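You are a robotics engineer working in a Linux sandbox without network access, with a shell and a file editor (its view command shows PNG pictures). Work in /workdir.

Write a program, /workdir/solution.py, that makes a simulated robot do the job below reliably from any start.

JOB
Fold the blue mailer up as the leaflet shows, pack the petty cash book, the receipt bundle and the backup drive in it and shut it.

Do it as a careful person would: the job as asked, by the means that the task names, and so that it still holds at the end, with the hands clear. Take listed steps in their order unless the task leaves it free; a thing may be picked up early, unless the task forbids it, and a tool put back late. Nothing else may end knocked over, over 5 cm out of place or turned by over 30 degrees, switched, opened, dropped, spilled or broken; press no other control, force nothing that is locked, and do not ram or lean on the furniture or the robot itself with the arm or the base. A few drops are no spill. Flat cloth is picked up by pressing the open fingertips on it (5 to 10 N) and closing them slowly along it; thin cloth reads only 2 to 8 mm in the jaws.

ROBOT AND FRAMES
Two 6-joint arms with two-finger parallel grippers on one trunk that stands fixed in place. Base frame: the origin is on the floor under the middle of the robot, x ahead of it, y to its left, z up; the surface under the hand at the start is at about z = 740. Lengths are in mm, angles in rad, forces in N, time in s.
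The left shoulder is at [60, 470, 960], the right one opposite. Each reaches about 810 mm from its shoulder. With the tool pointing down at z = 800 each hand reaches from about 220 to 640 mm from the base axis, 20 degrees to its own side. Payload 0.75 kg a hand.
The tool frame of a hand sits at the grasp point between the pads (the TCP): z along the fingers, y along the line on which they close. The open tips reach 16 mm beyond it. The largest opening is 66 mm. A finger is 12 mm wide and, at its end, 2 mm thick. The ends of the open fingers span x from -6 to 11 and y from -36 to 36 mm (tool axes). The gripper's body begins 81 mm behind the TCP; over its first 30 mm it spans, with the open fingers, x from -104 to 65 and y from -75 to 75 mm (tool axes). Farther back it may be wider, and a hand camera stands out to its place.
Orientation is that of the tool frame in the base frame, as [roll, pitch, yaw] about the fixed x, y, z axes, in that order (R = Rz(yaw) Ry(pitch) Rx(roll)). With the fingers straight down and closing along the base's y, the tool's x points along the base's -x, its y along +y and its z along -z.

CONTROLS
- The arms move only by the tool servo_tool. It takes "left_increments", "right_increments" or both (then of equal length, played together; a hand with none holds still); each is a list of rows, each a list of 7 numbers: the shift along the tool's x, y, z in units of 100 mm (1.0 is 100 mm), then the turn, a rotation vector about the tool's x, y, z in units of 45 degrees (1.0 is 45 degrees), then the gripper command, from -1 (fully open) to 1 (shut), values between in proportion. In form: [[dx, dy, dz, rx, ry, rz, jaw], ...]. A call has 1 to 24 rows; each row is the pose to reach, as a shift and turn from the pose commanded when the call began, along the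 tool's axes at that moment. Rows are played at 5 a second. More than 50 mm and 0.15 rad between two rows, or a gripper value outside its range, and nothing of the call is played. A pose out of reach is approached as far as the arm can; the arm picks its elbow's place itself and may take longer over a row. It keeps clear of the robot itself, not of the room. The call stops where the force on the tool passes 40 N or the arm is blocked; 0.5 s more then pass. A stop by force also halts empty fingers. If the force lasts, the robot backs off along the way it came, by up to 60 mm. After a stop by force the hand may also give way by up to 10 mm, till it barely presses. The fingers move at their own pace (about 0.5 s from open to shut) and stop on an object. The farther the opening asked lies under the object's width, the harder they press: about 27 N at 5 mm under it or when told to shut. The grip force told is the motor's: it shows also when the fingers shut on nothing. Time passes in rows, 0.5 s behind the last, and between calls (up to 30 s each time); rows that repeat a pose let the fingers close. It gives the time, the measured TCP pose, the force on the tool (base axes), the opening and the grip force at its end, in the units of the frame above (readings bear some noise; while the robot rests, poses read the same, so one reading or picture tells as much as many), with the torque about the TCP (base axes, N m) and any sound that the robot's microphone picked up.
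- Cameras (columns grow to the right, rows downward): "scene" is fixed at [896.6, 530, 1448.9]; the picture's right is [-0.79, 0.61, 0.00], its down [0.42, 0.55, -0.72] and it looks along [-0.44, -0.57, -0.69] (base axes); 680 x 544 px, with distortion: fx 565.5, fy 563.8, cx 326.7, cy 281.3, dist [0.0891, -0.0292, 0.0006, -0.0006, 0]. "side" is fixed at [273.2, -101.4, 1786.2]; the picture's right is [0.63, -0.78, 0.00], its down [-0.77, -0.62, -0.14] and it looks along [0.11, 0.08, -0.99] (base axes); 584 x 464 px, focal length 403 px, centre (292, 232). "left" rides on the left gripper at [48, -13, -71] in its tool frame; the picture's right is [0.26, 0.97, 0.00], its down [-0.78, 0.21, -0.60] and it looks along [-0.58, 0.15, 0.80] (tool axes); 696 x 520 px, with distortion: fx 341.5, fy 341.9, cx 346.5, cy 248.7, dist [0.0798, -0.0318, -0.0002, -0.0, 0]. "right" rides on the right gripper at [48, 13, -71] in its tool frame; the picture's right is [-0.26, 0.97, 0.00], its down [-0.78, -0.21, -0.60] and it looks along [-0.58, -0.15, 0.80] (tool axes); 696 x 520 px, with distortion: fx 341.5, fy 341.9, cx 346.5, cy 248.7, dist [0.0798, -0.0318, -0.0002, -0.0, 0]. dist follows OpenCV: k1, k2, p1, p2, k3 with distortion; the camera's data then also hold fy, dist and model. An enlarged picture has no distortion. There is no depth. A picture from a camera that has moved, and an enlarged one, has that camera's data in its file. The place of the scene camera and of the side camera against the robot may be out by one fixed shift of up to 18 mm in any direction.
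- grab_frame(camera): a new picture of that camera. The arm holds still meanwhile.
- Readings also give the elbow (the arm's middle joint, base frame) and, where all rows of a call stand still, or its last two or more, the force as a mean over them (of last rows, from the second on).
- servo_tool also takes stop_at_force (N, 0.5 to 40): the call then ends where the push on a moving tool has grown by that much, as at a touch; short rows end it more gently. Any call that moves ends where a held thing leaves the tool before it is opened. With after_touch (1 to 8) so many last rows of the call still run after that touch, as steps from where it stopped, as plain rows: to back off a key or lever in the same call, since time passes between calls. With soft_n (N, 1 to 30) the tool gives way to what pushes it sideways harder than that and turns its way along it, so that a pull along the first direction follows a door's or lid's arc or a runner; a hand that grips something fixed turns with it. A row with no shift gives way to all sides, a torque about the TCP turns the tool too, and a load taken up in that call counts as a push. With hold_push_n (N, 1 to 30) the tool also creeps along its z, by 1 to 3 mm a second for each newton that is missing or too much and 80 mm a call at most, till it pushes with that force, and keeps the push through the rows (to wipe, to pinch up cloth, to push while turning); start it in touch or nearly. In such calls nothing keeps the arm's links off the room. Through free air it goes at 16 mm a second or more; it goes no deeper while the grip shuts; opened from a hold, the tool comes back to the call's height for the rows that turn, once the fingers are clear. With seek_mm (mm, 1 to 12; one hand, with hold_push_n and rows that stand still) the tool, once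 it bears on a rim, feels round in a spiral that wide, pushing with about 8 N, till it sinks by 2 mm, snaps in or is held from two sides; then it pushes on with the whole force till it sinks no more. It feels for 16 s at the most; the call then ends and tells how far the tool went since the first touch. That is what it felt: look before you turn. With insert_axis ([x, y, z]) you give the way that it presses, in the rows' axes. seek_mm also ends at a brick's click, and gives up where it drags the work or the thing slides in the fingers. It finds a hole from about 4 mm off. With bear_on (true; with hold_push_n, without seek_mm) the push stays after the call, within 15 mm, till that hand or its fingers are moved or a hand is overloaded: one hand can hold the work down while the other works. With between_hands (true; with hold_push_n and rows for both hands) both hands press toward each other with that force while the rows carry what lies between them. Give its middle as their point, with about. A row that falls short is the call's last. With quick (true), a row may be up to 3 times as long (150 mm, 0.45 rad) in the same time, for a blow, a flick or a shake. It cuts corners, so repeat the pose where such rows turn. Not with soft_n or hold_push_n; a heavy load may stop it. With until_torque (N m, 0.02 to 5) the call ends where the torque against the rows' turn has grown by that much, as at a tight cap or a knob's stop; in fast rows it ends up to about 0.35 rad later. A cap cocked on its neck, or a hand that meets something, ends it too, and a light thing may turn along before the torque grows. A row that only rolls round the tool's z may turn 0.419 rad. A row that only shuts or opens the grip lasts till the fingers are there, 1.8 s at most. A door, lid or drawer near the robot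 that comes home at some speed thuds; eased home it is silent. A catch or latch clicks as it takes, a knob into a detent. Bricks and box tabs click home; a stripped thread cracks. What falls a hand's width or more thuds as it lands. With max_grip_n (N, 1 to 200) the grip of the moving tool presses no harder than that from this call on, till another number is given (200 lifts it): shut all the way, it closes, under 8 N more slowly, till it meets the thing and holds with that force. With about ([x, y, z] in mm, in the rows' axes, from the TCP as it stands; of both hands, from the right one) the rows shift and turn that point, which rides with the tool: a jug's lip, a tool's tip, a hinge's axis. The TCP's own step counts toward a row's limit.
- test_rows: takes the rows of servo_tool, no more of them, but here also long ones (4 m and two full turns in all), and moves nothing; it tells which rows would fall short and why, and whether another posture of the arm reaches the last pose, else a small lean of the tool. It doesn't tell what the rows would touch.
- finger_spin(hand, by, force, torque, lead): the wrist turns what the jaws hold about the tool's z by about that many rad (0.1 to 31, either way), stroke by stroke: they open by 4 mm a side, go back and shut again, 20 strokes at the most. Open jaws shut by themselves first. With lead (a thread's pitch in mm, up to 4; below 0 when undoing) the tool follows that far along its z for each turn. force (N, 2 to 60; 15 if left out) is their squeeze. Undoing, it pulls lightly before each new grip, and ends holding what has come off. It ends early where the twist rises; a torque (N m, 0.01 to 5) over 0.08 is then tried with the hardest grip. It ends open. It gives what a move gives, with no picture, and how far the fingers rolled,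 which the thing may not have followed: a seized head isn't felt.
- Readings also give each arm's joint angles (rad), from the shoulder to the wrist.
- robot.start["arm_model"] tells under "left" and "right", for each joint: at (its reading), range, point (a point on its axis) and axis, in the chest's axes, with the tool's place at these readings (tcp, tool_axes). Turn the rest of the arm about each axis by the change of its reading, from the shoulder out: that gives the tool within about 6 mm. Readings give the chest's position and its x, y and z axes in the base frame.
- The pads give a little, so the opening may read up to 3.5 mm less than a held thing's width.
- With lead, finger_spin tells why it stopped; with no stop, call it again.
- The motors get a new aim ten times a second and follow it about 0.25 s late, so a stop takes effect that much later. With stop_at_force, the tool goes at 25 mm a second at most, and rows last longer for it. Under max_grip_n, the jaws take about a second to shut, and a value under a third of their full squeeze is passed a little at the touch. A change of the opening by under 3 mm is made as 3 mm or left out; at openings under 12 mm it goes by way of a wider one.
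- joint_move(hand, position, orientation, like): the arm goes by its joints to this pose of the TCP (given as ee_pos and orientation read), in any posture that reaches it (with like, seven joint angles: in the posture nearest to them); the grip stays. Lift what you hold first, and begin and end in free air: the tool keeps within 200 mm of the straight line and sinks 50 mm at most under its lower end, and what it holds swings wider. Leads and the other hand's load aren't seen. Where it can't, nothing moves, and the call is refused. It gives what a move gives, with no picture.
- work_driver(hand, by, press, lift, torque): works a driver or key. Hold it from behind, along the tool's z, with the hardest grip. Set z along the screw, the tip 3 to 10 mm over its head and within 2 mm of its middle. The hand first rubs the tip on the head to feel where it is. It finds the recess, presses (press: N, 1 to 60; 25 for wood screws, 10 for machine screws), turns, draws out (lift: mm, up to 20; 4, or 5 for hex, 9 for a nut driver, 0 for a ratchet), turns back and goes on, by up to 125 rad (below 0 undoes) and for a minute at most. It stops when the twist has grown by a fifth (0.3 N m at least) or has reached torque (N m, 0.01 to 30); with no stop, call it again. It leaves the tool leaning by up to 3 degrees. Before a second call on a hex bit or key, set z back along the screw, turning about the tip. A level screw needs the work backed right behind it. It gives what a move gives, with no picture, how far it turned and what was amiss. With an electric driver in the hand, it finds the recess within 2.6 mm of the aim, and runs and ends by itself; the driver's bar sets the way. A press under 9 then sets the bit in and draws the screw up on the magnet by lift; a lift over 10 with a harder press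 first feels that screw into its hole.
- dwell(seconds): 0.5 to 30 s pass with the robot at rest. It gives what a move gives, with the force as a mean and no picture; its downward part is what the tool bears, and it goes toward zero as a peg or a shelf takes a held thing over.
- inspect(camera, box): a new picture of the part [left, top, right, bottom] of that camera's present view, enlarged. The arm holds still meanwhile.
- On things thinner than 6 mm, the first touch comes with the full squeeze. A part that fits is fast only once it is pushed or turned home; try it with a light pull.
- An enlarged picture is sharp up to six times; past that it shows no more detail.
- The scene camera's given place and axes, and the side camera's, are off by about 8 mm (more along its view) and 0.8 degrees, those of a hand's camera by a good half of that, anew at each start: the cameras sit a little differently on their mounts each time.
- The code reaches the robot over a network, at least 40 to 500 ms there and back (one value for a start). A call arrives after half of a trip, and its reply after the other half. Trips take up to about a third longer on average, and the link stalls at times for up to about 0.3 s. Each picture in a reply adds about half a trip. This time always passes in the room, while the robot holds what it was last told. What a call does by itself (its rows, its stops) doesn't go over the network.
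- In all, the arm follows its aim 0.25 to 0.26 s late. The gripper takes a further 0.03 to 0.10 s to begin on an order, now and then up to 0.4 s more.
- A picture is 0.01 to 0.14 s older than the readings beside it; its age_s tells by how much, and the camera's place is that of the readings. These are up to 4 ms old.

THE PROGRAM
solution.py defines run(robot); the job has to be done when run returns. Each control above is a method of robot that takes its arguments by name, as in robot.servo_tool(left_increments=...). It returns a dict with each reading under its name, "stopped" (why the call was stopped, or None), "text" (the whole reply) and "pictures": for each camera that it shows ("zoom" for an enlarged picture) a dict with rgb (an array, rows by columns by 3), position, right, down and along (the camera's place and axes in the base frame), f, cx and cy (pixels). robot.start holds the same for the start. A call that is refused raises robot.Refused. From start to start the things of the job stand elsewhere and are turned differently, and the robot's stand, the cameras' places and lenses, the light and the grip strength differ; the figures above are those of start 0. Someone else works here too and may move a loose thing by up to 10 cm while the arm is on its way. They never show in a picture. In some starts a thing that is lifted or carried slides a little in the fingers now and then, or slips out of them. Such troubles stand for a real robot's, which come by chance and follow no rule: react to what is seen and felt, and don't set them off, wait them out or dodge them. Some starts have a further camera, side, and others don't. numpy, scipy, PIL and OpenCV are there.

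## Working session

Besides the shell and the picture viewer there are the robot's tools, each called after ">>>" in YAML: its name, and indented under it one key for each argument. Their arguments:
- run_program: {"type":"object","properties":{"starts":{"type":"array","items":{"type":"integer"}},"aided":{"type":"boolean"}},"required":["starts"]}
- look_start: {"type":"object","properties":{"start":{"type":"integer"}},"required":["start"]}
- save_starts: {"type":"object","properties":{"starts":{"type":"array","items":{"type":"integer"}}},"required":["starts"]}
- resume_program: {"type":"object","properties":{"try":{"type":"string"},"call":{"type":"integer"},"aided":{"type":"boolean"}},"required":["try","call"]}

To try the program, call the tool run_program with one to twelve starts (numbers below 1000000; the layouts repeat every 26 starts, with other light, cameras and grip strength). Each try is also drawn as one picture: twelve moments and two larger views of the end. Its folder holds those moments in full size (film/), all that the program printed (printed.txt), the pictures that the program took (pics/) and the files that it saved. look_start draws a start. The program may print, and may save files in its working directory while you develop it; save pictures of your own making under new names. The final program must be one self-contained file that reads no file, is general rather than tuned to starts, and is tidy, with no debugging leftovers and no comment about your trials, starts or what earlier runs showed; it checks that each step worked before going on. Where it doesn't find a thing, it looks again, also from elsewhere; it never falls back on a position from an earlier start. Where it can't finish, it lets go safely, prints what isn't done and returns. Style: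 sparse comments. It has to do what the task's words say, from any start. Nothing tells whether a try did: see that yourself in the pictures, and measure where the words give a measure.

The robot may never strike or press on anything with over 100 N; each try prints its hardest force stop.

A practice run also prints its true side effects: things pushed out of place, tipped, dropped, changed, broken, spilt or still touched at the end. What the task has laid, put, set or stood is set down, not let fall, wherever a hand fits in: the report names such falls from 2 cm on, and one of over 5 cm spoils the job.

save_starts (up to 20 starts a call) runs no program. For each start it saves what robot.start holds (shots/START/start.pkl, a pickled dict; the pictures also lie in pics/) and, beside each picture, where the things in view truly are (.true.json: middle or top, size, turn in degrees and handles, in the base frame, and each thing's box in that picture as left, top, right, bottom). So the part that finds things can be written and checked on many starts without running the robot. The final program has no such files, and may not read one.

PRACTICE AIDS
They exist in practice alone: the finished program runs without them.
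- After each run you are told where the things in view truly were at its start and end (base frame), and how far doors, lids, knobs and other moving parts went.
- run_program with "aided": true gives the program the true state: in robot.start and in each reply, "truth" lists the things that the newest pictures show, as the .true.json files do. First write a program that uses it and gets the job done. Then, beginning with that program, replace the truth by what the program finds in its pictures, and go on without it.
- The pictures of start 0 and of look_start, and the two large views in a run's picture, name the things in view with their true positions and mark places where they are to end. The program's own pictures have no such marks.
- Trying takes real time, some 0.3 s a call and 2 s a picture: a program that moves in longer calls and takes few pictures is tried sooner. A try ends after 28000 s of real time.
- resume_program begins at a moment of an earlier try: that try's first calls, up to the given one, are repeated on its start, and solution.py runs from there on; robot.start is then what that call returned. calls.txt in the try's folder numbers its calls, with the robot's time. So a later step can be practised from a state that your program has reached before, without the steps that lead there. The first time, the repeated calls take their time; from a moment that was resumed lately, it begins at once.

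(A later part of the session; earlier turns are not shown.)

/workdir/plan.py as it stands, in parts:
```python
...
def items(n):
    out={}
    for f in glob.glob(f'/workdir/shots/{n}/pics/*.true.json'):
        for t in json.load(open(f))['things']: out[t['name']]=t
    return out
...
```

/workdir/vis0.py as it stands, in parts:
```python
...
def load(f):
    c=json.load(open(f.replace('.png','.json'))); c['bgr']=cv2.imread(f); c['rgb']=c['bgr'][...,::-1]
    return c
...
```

>>> resume_program:
  try: "033_start15"
  call: 112
  aided: true

```text
start 15: the program ran to its end; ended at 290 s after 48 calls; force stops 0; side effects: records is still touched; picture: runs/035_start15/film.png
truly, at the start (base frame, mm): blue mailer middle [335.0, 11.0, 741.0], turned -92.0 degrees; petty cash book middle [694.0, -173.0, 748.0], turned 175.0 degrees; blue mailer inside top [339.0, 10.0, 743.0], turned -92.0 degrees; receipt bundle middle [517.0, -294.0, 748.0], turned -155.0 degrees; backup drive middle [722.0, 280.0, 748.0], turned -37.0 degrees; blue mailer left outer wall middle [341.0, 153.0, 741.0], turned to 0.0 degrees (shut 90.0, open 0.0); blue mailer left wall top middle [342.0, 191.0, 741.0], turned to 0.0 degrees (shut 90.0, open 0.0); blue mailer right inner wall middle [327.0, -207.0, 741.0], turned to 0.0 degrees (shut 90.0, open 0.0); blue mailer right wall top middle [329.0, -170.0, 741.0], turned to 0.0 degrees (shut 90.0, open 0.0); blue mailer left front ear middle [241.0, 149.0, 741.0], turned to -0.0 degrees (shut 90.0, open 0.0); blue mailer left inner wall middle [344.0, 229.0, 741.0], turned to 0.0 degrees (shut 90.0, open 0.0); blue mailer right outer wall middle [330.0, -132.0, 741.0], turned to 0.0 degrees (shut 90.0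, open 0.0); blue mailer right back ear middle [430.0, -128.0, 741.0], turned to 0.0 degrees (shut 90.0, open 0.0); blue mailer left back ear middle [440.0, 142.0, 741.0], turned to 0.0 degrees (shut 90.0, open 0.0); blue mailer front wall middle [235.0, 14.0, 741.0], turned to 0.0 degrees (shut 90.0, open 0.0); blue mailer back wall middle [437.0, 7.0, 741.0], turned to -0.0 degrees (shut 90.0, open 0.0)
truly, at the end (base frame, mm): blue mailer middle [409.0, 3.0, 741.0], turned -92.0 degrees; petty cash book middle [694.0, -173.0, 748.0], turned 175.0 degrees; blue mailer inside top [413.0, 3.0, 743.0], turned -92.0 degrees; receipt bundle middle [517.0, -294.0, 748.0], turned -155.0 degrees; backup drive middle [722.0, 280.0, 748.0], turned -37.0 degrees; blue mailer front wall middle [308.0, 6.0, 743.0], turned to 2.5 degrees (shut 90.0, open 0.0); blue mailer back wall middle [498.0, 1.0, 768.0], turned to 49.6 degrees (shut 90.0, open 0.0); blue mailer left front ear middle [313.0, 141.0, 743.0], turned to 0.1 degrees (shut 90.0, open 0.0); blue mailer right outer wall middle [405.0, -140.0, 742.0], turned to 0.2 degrees (shut 90.0, open 0.0); blue mailer right back ear middle [493.0, -134.0, 767.0], turned to 0.0 degrees (shut 90.0, open 0.0); blue mailer right wall top middle [404.0, -177.0, 742.0], turned to 0.2 degrees (shut 90.0, open 0.0); blue mailer left outer wall middle [413.0, 146.0, 742.0], turned to 0.2 degrees (shut 90.0, open 0.0); blue mailer right front ear middle [306.0, -129.0, 743.0], turned to 0.3 degrees (shut 90.0, open 0.0); blue mailer lid middle [562.0, -1.0, 844.0], turned to 0.2 degrees (shut 90.0, open 0.0); blue mailer left wall top middle [414.0, 184.0, 742.0], turned to 0.1 degrees (shut 90.0, open 0.0); blue mailer right lid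 wing middle [560.0, -124.0, 844.0], turned to 0.0 degrees (shut 90.0, open 0.0)
truly, parts that move: blue mailer left outer wall turns from 90 (shut) to 0 (open) degrees: 0 at the start, 0 to 0.2 on the way, 0.2 at the end; blue mailer left wall top turns from 90 (shut) to 0 (open) degrees: 0 at the start, 0 to 0.2 on the way, 0.1 at the end; blue mailer right inner wall turns from 90 (shut) to 0 (open) degrees: 0 at the start, 0 to 0 on the way, -0 at the end; blue mailer right wall top turns from 90 (shut) to 0 (open) degrees: 0 at the start, 0 to 0.2 on the way, 0.2 at the end; blue mailer left front ear turns from 90 (shut) to 0 (open) degrees: -0 at the start, -0 to 0.1 on the way, 0.1 at the end; blue mailer left inner wall turns from 90 (shut) to 0 (open) degrees: 0 at the start, 0 to 0 on the way, 0 at the end; blue mailer right outer wall turns from 90 (shut) to 0 (open) degrees: 0 at the start, 0 to 0.2 on the way, 0.2 at the end; blue mailer right back ear turns from 90 (shut) to 0 (open) degrees: 0 at the start, 0 to 0 on the way, 0 at the end
hold box[403.0, 7.0, 741.0] 0.0 t0 back=50 |r miss[0.7 2.5 3.2] F[10 10 20] w0
down 1.6 box[402.0, 7.0, 741.0] 0.0 t0 back=50 |l miss[0.8 1.4 4.6] F[-5  8 14] w66
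shut box[404.0, 6.0, 741.0] 0.0 t0 back=50 |l miss[-3.  -1.4 -0. ] F[-3  1 -2] w48
tight box[404.0, 6.0, 741.0] 0.0 t0 back=50 |l miss[-7.6  0.1 -1.6] F[-3 -1  8] w37
half box[405.0, 6.0, 741.0] -1.0 t0 back=50 |l miss[-2.9 -0.3 -0.4] F[-2  3  1] w36
lifted box[405.0, 5.0, 741.0] -1.0 t0 back=50 |l miss[ 0.1 -0.   0.3] F[-4  5  1] w36
held box[405.0, 5.0, 741.0] -1.0 t0 back=50 |l miss[ 0.6 -0.3  0.4] F[-4  4  1] w36
open box[405.0, 5.0, 741.0] -1.0 t0 back=50 |l miss[ 0.6 -0.4  0.4] F[1 0 0] w66
down 0.0 box[405.0, 5.0, 741.0] -1.0 t0 back=50 |l miss[ 0.6 -2.3  3. ] F[-3  9  8] w66
shut box[406.0, 5.0, 741.0] -1.0 t0 back=50 |l miss[-3.3 -1.2  0.1] F[-3  4 -1] w48
tight box[406.0, 4.0, 741.0] -1.0 t0 back=50 |l miss[-8.3 -0.3 -1.6] F[-6  0  6] w36
half box[407.0, 4.0, 741.0] -1.0 t0 back=50 front=13 |l miss[-14.4  -0.9  -4.3] F[-13   9  -1] w35
lifted box[407.0, 4.0, 741.0] -1.0 t0 back=50 |l miss[ 0.4 -0.6  0.6] F[-6  7  2] w34
held box[407.0, 4.0, 741.0] -1.0 t0 back=50 |l miss[ 1.2 -0.8  0.7] F[-5  5  2] w34
open box[407.0, 4.0, 741.0] -1.0 t0 back=50 |l miss[ 1.2 -0.8  0.7] F[-1  1  1] w66
down -0.2 box[407.0, 4.0, 741.0] -1.0 t0 back=50 |l miss[-1.8  1.7  2.8] F[-5 10 12] w66
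shut box[407.0, 4.0, 741.0] -1.0 t0 back=50 front=1 |l miss[-1.1 -0.6  0.1] F[-2  0  0] w48
tight box[409.0, 4.0, 741.0] -2.0 t0 back=50 |l miss[-8.8  0.5 -1.1] F[-8  2  5] w29
half box[409.0, 3.0, 741.0] -2.0 t0 back=50 front=3 |l miss[ 0.6 -0.3 -1.2] F[-3  4  1] w28
lifted box[409.0, 3.0, 741.0] -2.0 t0 back=50 front=3 |l miss[1.2 0.2 0.2] F[-5  7  1] w28
held box[409.0, 3.0, 741.0] -2.0 t0 back=50 front=3 |l miss[ 1.6 -0.2  0.3] F[-5  4  1] w28
open box[409.0, 3.0, 741.0] -2.0 t0 back=50 front=2 |l miss[ 1.7 -0.3  0.3] F[0 1 0] w66
```

```bash
cd /workdir; for r in 021 022 023 024 025 026 027 028 029; do echo "== $r"; cut -c1-170 runs/${r}_start15/printed.txt | head -24; done
```

```text
== 021
hold box[342.0, 17.0, 741.0] -4.0 t0 earBL=23 |r miss[ 1.7  2.6 13.2] F[ -8 -11  16] w0
[118.5 140.7   8.7] box[343.0, 19.0, 741.0] -4.0 t0 earBL=24 |l miss[2.4 0.7 2.5] F[-5  3  2] w66
[118.2 119.    6.2] box[343.0, 19.0, 741.0] -4.0 t0 earBL=34 |l miss[1.3 1.  1.1] F[-5  3  2] w66
[120.2 113.8   5.9] box[344.0, 19.0, 741.0] -4.0 t0 earBL=39 |l miss[ 2.6  3.6 -0.1] F[-6  6  2] w66
[120.4 112.3   8.1] box[344.0, 19.0, 741.0] -4.0 t0 back=2 earBL=43 |l miss[ 4.3  6.8 -5.6] F[ 4  2 -8] w66 |r miss[ 2.9  4.5 13.1] F[-5 -7 16] w0
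[119.9 111.8  13.3] box[344.0, 19.0, 741.0] -4.0 t0 back=8 earBL=46 |l miss[ 7.4 12.  -9. ] F[12  2 -9] w66 |r miss[ 3.   4.5 13.1] F[-4 -8 16] w0
[118.  111.1  18.6] box[344.0, 19.0, 741.0] -4.0 t0 back=14 earBL=58 |l miss[ 10.2  15.  -11.6] F[ 13   2 -11] w66 |r miss[ 3.   4.6 13.1] F[-5 -8 18] w0
[101.7  97.   39.4] box[344.0, 19.0, 741.0] -4.0 t0 earBL=107 |l miss[ 2.   1.9 -0.6] F[ 7 -3 -5] w66 |r miss[ 2.9  4.6 13.1] F[-4 -5 14] w0
[91.4 97.2 45.4] box[344.0, 19.0, 741.0] -4.0 t0 earBL=105 |l miss[ 0.8  2.3 -0.7] F[ 7 -3 -4] w66 |r miss[ 3.   4.6 13.1] F[-4 -6 16] w0
[90.8 97.3 46.6] box[344.0, 19.0, 741.0] -4.0 t0 earBL=105 |l miss[0.2 2.4 0.5] F[ 5 -2 -3] w66 |r miss[ 3.4  4.7 13.2] F[-4 -6 16] w0
out box[344.0, 19.0, 741.0] -4.0 t0 earBL=60 |l miss[-0.5 -2.1 -1.8] F[ 5 -2 -5] w66 |r miss[ 3.4  4.8 13.2] F[-4 -6 16] w0
MARK back1 call 84
== 022
hold box[339.0, 16.0, 741.0] -2.0 t0  |r miss[ 4.5  5.4 11.2] F[ -6 -10  18] w0
MARK held call 54
down [213.4 163.    1.3] box[340.0, 17.0, 741.0] -2.0 t0  |l miss[ 1.6 -0.6  3.2] F[ 0  1 10] w66
shut [213.5 130.9  10.7] box[340.0, 17.0, 741.0] -2.0 t0  |l miss[1.6 0.1 6.4] F[ 2 -2 -2] w0
[213.2 130.3  13.6] box[340.0, 17.0, 741.0] -2.0 t0  |l miss[1.3 1.  0.3] F[ 1 -1 -3] w0
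[210.3 128.   20. ] box[340.0, 17.0, 741.0] -2.0 t0  |l miss[-1.6  0.8 -5.4] F[ 1  0 -3] w0
[210.  122.7  37.4] box[340.0, 17.0, 741.0] -2.0 t0  |l miss[-1.   0.5 -3. ] F[ 1  0 -3] w0
[208.8 116.5  52.5] box[340.0, 18.0, 741.0] -2.0 t0  |l miss[-0.2  1.3 -2.9] F[ 9 -5 -3] w0
[204.  109.7  63. ] box[340.0, 18.0, 741.0] -2.0 t0  |l miss[-1.9  2.5 -7.4] F[-1  1 -3] w0
free box[340.0, 18.0, 741.0] -2.0 t0  |l miss[ 0.3 -1.2 -2.1] F[12 -8 -2] w66 |r miss[ 6.   7.3 11.2] F[-4 -6 17] w0
MARK wing call 69
== 023
down [212.6 162.1   1.2] box[340.0, 17.0, 741.0] -2.0 t0  |l miss[ 0.5 -1.4  3.2] F[-8  6  8] w66
relax [212.8 161.9   1.3] box[340.0, 17.0, 741.0] -2.0 t0  |l miss[ 0.3 -0.2  0.1] F[13 -8  0] w66
shut [217.9 142.2   7.2] box[342.0, 16.0, 741.0] -6.0 t0 wingL=2 |l miss[5.7 9.3 2.3] F[ 5  3 -1] w7
[209.7 132.4  11.1] box[342.0, 16.0, 741.0] -6.0 t0 wingL=1 |l miss[-2.2  3.3 -2.1] F[14 -8 -3] w0
[211.4 127.6  22.4] box[342.0, 16.0, 741.0] -6.0 t0 wingL=1 |l miss[-0.6  0.4 -2.8] F[ 2 -1 -4] w0
[210.5 122.6  38.2] box[342.0, 16.0, 741.0] -6.0 t0 wingL=1 |l miss[-0.5  0.3 -2. ] F[ 0  0 -4] w0
[209.6 115.7  55.8] box[342.0, 16.0, 741.0] -6.0 t0 wingL=1 |l miss[0.6 0.5 0.6] F[ 0  1 -3] w0
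[206.2 109.4  67.6] box[342.0, 16.0, 741.0] -6.0 t0 wingL=1 |l miss[ 0.3  2.1 -2.6] F[-2  1 -3] w0
free box[342.0, 16.0, 741.0] -6.0 t0 wingL=1 |l miss[ 0.6 -0.8 -1.2] F[13 -7  0] w66 |r miss[ 7.2  6.8 11.3] F[-3 -6 16] w0
MARK wing call 70
== 024
down [212.4 162.1   1.3] box[340.0, 17.0, 741.0] -2.0 t0  |l miss[ 0.4 -1.4  3. ] F[-10   7   8] w66
relax [212.3 162.1   1.4] box[340.0, 17.0, 741.0] -2.0 t0  |l miss[ 0.  -0.1  0.1] F[ 8 -5 -1] w66
shut [213.  140.3   6. ] box[341.0, 17.0, 741.0] -4.0 t0  |l miss[0.7 0.8 2.1] F[-5  3  0] w20
[211.5 129.2  11.5] box[341.0, 17.0, 741.0] -4.0 t0  |l miss[-0.5 -0.1 -1.7] F[12 -9 -3] w0
[211.9 127.   23.7] box[341.0, 17.0, 741.0] -4.0 t0  |l miss[-0.1 -0.2 -1.5] F[ 6 -3 -3] w0
[210.5 122.2  38.7] box[341.0, 17.0, 741.0] -4.0 t0  |l miss[-0.5  0.  -1.6] F[ 1  0 -4] w0
[209.5 116.   55.8] box[341.0, 17.0, 741.0] -4.0 t0  |l miss[0.5 0.8 0.6] F[ 0  1 -3] w0
[206.1 108.3  69.2] box[341.0, 17.0, 741.0] -4.0 t0  |l miss[ 0.1  1.1 -1. ] F[-2  1 -3] w0
free box[341.0, 17.0, 741.0] -4.0 t0  |l miss[ 0.9 -0.6 -1. ] F[12 -8 -1] w66 |r miss[ 6.1  7.1 11.2] F[-4 -6 16] w0
MARK wing call 70
== 025
hold box[338.0, 12.0, 742.0] -2.0 t0  |r miss[ 1.6 -0.   3. ] F[ 3  2 16] w0
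MARK held call 53
down [213.6 163.4   1.1] box[338.0, 12.0, 742.0] -2.0 t0  |l miss[ 1.8 -0.2  2.9] F[ 0  0 10] w66
shut [214.9 155.6   2. ] box[338.0, 12.0, 742.0] -2.0 t0  |l miss[ 1.4  3.5 -0.2] F[ 3  0 -1] w43
   edge_lift(robot,rig,L,w,(212,97),(0,1),60.5,55,(-90,5,0),1)
    ~~~~~~~~~^^^^^^^^^^^^^^^^^^^^^^^^^^^^^^^^^^^^^^^^^^^^^^^^^^
  File "solution.py", line 704, in edge_lift
    rig.go(h,P(L+out-1,z0+4),*[P(rs(a)*cosd(a)+out-1,z0+3+rs(a)*sind(a)) for a in np.linspace(0,end,7)[1:]],step=3)
    ~~~~~~^^^^^^^^^^^^^^^^^^^^^^^^^^^^^^^^^^^^^^^^^^^^^^^^^^^^^^^^^^^^^^^^^^^^^^^^^^^^^^^^^^^^^^^^^^^^^^^^^^^^^^^^^
  File "solution.py", line 554, in go
    return self.move({h: list(path)}, **options)
           ~~~~~~~~~^^^^^^^^^^^^^^^^^^^^^^^^^^^^
  File "solution.py", line 551, in move
    return self.drive(self.plan(paths, step), **options)
                      ~~~~~~~~~^^^^^^^^^^^^^
  File "solution.py", line 520, in plan
    raise Failed(f'the {h} arm cannot reach {np.round(blend(A, T, t)[:3, 3])} {q}')
<run_path>.Failed: the left arm cannot reach [554. 109. 806.] [-0.6  1.2  0.4 -0.1  1.5 -0.6]

== 026
pressed box[337.0, 11.0, 742.0] -3.0 t0  |l miss[-0.2  1.4  3.8] F[-4  6 20] w0 |r miss[-1.8 -0.3  2.3] F[ 1  0 17] w0
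dragged [305.  15.   6.] box[318.0, 14.0, 742.0] 5.0 t0  |l miss[2.1 0.4 4.1] F[ 8 -5  3] w0 |r miss[ 4.8 -5.9  2.6] F[-3 -9 13] w0
up box[318.0, 14.0, 742.0] 5.0 t0  |l miss[-0.9 -0.  -0.8] F[ 0 -1 -4] w0 |r miss[-0.7 -0.8 -1.4] F[-1 -1 -4] w0
MARK drag call 57
hold box[319.0, 15.0, 742.0] 6.0 t0  |r miss[-1.1  1.1  3.1] F[ 1  0 17] w0
down [208.8 164.    1.3] box[319.0, 15.0, 742.0] 6.0 t0  |l miss[0.7 0.5 3.2] F[-9  6  5] w66
shut [207.5 154.9   2.3] box[319.0, 15.0, 742.0] 6.0 t0  |l miss[-1.5  1.1  0.1] F[ 7 -4  0] w45
lifted [207.9 124.3  54.1] box[319.0, 15.0, 742.0] 6.0 t0 wingL=1 |l miss[-0.1 -0.1  1.8] F[-9  7  0] w45
dwell box[319.0, 15.0, 742.0] 6.0 t0 wingL=1 |l miss[-0.1 -0.8  2. ] F[-7  5  0] w45
free box[319.0, 15.0, 742.0] 6.0 t0 wingL=1 |l miss[ 0.4  0.1 -4.2] F[ 8 -4 -2] w66 |r miss[-1.2  1.   3.2] F[ 1  1 15] w0
unhold box[319.0, 15.0, 742.0] 6.0 t0 wingL=1 |r miss[ 0.  -2.2 -2.2] F[-1 -2 -4] w0
hold box[319.0, 16.0, 741.0] 5.0 t0 wingL=1 |r miss[-0.6  0.9  3. ] F[ 2  4 20] w0
MARK wing call 78
== 027
hold box[319.0, 15.0, 742.0] 6.0 t0  |r miss[-0.6  1.7  2.8] F[ 8  8 15] w0
down [210.  163.5   1.2] box[319.0, 15.0, 742.0] 6.0 t0  |l miss[2.  0.2 3.1] F[-8  5  5] w66
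shut [212.3 153.    2. ] box[320.0, 16.0, 742.0] 5.0 t0  |l miss[ 1.5  7.6 -0.8] F[1 4 0] w30
lifted [208.2 102.5  55.4] box[321.0, 17.0, 742.0] 5.0 t0 wingL=24 |l miss[0.1 0.4 1.2] F[-9  6  1] w0
dwell box[321.0, 17.0, 742.0] 5.0 t0 wingL=24 |l miss[ 0.3 -0.1  1.1] F[-6  4  0] w0
free box[321.0, 17.0, 742.0] 5.0 t0 wingL=24 |l miss[ 0.4  0.1 -4.3] F[ 8 -4 -1] w66 |r miss[ 0.1 -0.6  3. ] F[ 4  2 16] w0
unhold box[321.0, 17.0, 742.0] 5.0 t0 wingL=24 |r miss[-0.1 -2.4 -1.7] F[-2 -2 -4] w0
hold box[321.0, 17.0, 741.0] 4.0 t0 wingL=24 |r miss[-1.4  0.4  3. ] F[ 2  1 21] w0
MARK wing call 79
== 028
hold box[320.0, 15.0, 742.0] 6.0 t0  |r miss[-0.2  2.1  3. ] F[10 11 15] w0
down [209.7 162.4   1.4] box[320.0, 15.0, 742.0] 6.0 t0  |l miss[ 1.8 -0.9  3.4] F[-8  6  3] w66
MARK down call 68
t123.7 a0 tip[207.7 157.2   2.3] edge-tip[ 0.3 -1. ] w39.2 g0.8 miss[ 0.3  4.6 -0.4]
t125.3 a3 tip[206.7 156.8   5.5] edge-tip[ 0.7 -1.1] w35.4 g1.8 miss[ 0.9  5.3 -2.6]
t126.6 a1 tip[204.9 145.7  14.4] edge-tip[ 11.8 -12.2] w25.0 g0.0 miss[-0.6  0.3 -1.3]
t128.1 a1 tip[206.5 130.4  26.5] edge-tip[ 27.1 -24.2] w0.0 g18.9 miss[ 0.8 -0.1  1.6]
t129.6 a1 tip[204.9 126.9  32.5] edge-tip[ 30.6 -30.3] w0.0 g18.6 miss[-1.   0.7 -2. ]
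t131.1 a1 tip[205.2 121.1  40.1] edge-tip[ 36.5 -37.9] w0.0 g19.0 miss[-0.8  0.9 -3. ]
t132.6 a1 tip[206.5 113.3  51. ] edge-tip[ 44.2 -48.8] w0.0 g19.0 miss[0.4 0.7 0.5]
t134.1 a1 tip[205.7 104.2  58.2] edge-tip[ 53.4 -55.9] w0.0 g18.6 miss[-0.5  0.1  1.5]
== 029
t124.0 a0 tip[208.  157.2   2.4] edge-tip[ 0.3 -1.2] w39.2 g1.4 miss[ 0.5  4.6 -0.3] F[ 1.7  1.6 -1.9]
t126.6 a0 tip[207.4 156.9   1.5] edge-tip[ 0.6 -0.5] w35.0 g8.2 miss[1.6 5.4 0.7] F[ 5.7 -0.5  2.5]
t129.9 a2 tip[206.1 156.4   3.3] edge-tip[ 1.1 -0.7] w29.0 g1.9 miss[ 0.1  8.  -5.1] F[ 0.7  3.7 -3.5]
t131.2 a7 tip[206.7 155.8   9.3] edge-tip[ 1.3 -0.6] w29.2 g2.4 miss[ 0.7  8.5 -6.4] F[ 1.1  3.9 -5.1]
t132.5 a15 tip[207.2 153.2  17.2] edge-tip[ 2.6 -0.6] w29.2 g2.5 miss[ 1.1  9.2 -6.6] F[ 1.1  3.5 -4.9]
t134.0 a27 tip[207.4 148.5  29. ] edge-tip[2.9 0. ] w29.2 g2.2 miss[ 1.2  8.9 -4.4] F[-0.6  4.8 -4. ]
t136.5 a10 tip[205.8 121.1  43.6] edge-tip[ 35.8 -32.5] w4.8 g0.0 miss[ 1.  -0.4  0.8] F[ 0.3 -0.7 -2.4]
t138.2 a10 tip[205.9 111.3  52.3] edge-tip[ 45.5 -41.1] w0.0 g15.1 miss[ 0.9 -0.3  1.8] F[-8.5  5.3  0.9]
t139.7 a10 tip[204.5 102.3  58.6] edge-tip[ 54.6 -47.5] w0.0 g14.7 miss[-0.6 -0.8  2. ] F[-9.1  7.   0.7]
```

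```bash
cd /workdir
cat plan.py; python3 - <<'EOF'
import json,glob
for n in range(20):
    fs=glob.glob(f'/workdir/shots/{n}/pics/*.true.json')+glob.glob(f'/workdir/shots/{n}/*.true.json')
    names={}
    for f in fs:
        for t in json.load(open(f))['things']: names[t['name']]=t
    print(n,[ (k[:7],[round(x) for x in v.get('centre',v.get('middle',[0,0]))[:2]],round(v.get('yaw',0))) for k,v in names.items() if not k.startswith('blue mailer ')])
EOF
```

```text
from dev import *
def items(n):
    out={}
    for f in glob.glob(f'/workdir/shots/{n}/pics/*.true.json'):
        for t in json.load(open(f))['things']: out[t['name']]=t
    return out
def top(n,cell=2.5):
    st=pickle.load(open(f'/workdir/shots/{n}/start.pkl','rb'))
    xs,ys=np.arange(950,100,-cell),np.arange(700,-700,-cell)
    g=np.stack([*np.meshgrid(xs,ys,indexing='ij'),np.full((len(xs),len(ys)),TABLE)],-1)
    im=np.zeros(g.shape,np.float32)
    for c in ('scene','side'):
        if c in st['pictures']:
            v=View(st['pictures'][c]); px=v.project(g); m=v.shows(px); im[m]=sample(v.rgb,px)[m]
    im=np.ascontiguousarray(im[...,::-1].astype(np.uint8))
    P=lambda p:np.c_[(700-p[:,1])/cell,(950-p[:,0])/cell].astype(np.int32)
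    for x,col in((340,(0,255,255)),):
        for p in PANELS.values(): cv2.polylines(im,[P(p[3]+(x,0))],True,col,1)
    for x in range(200,1000,200): cv2.line(im,(0,int((950-x)/cell)),(15,int((950-x)/cell)),(0,0,255))
    for y in range(-600,700,200): cv2.line(im,(int((700-y)/cell),0),(int((700-y)/cell),15),(0,0,255))
    cv2.putText(im,str(n),(5,330),0,0.8,(0,0,255),2)
    return im
if __name__=='__main__':
    ims=[top(n,3.5) for n in range(20)]
    cv2.imwrite('tmp/m.png',np.vstack([np.hstack(ims[i:i+4]) for i in range(0,20,4)]))
0 [('blue ma', [327, 29], -94), ('petty c', [589, -198], 42), ('receipt', [451, -220], 59), ('backup ', [578, 288], -13)]
1 [('blue ma', [332, 81], -71), ('petty c', [609, -90], -149), ('receipt', [510, -216], -92), ('backup ', [709, 302], -137)]
2 [('blue ma', [264, 54], -69), ('petty c', [600, -235], 26), ('receipt', [402, -329], -112), ('backup ', [633, 212], -52)]
3 [('blue ma', [312, -55], -57), ('petty c', [624, -259], 1), ('receipt', [436, -342], -82), ('backup ', [634, 209], 163)]
4 [('blue ma', [277, 47], -112), ('petty c', [635, -228], -174), ('receipt', [464, -291], -89), ('backup ', [544, 246], -127)]
5 [('blue ma', [324, 103], -85), ('petty c', [609, -144], 82), ('receipt', [428, -277], -16), ('backup ', [646, 255], 68)]
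6 [('blue ma', [260, 49], -99), ('petty c', [575, -208], 80), ('receipt', [449, -346], -154), ('backup ', [613, 220], 71)]
7 [('blue ma', [286, 46], -86), ('petty c', [627, -167], -37), ('receipt', [384, -266], 75), ('backup ', [598, 283], -152)]
8 [('blue ma', [299, -71], -59), ('petty c', [626, -284], 74), ('receipt', [483, -341], -127), ('backup ', [607, 218], 24)]
9 [('blue ma', [287, -29], -75), ('petty c', [623, -263], -165), ('receipt', [477, -342], -107), ('backup ', [671, 248], 170)]
10 [('blue ma', [286, -62], -112), ('petty c', [646, -300], -179), ('receipt', [391, -398], 134), ('backup ', [626, 164], 51)]
11 [('blue ma', [298, -14], -79), ('petty c', [631, -244], -77), ('receipt', [498, -290], 160), ('backup ', [634, 226], -5)]
12 [('blue ma', [281, 16], -103), ('petty c', [638, -227], -79), ('receipt', [415, -321], -132), ('backup ', [665, 239], -63)]
13 [('blue ma', [284, -116], -62), ('petty c', [547, -309], 100), ('receipt', [431, -443], -170), ('backup ', [618, 174], 160)]
14 [('blue ma', [278, -8], -72), ('petty c', [569, -243], 73), ('receipt', [438, -347], -8), ('backup ', [656, 234], -32)]
15 [('blue ma', [335, 11], -92), ('petty c', [694, -173], 175), ('receipt', [517, -294], -155), ('backup ', [722, 280], -37)]
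16 [('blue ma', [310, -78], -74), ('petty c', [659, -300], 110), ('receipt', [484, -442], -7), ('backup ', [675, 164], 21)]
17 [('blue ma', [295, 22], -63), ('petty c', [562, -191], 52), ('receipt', [398, -339], -172), ('backup ', [611, 273], 147)]
18 [('blue ma', [313, 89], -81), ('petty c', [623, -174], 85), ('receipt', [483, -248], -100), ('backup ', [651, 291], 111)]
19 [('blue ma', [315, 145], -77), ('petty c', [580, -102], 166), ('receipt', [429, -249], 112), ('backup ', [629, 355], -125)]
```

```bash
cd /workdir; ls; wc -l src/*.py x_common.py devtail.py; cat mk.sh
```

```text
__pycache__
an1.py
an2.py
c1.py
c2.py
c3.py
cal.pkl
cal1.py
cal2.py
cal3.py
chk.py
dev.py
devtail.py
dump.py
e1.py
e10.py
e11.py
e12.py
e13.py
e14.py
e15.py
e16.py
e2.py
e3.py
e4.py
e5.py
e6.py
e7.py
e8.py
e9.py
fr.py
fr2.py
fr3.py
fr4.py
fr5.py
geo.py
hull.py
ks.py
lg.py
lib0.py
locals.json
mk.sh
mont.py
opt.py
pics
plan.py
poses.json
runs
shots
solution.py
src
st.py
start0
tmp
vis0.py
x_common.py
  133 src/a_core.py
   91 src/b_box.py
   79 src/c_view.py
  109 src/d_err.py
  194 src/e_rig.py
   49 src/g_cal.py
  108 x_common.py
   44 devtail.py
  807 total
#!/bin/bash
cat src/[a-y]_*.py "$@" devtail.py > solution.py; python3 -m py_compile solution.py
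```

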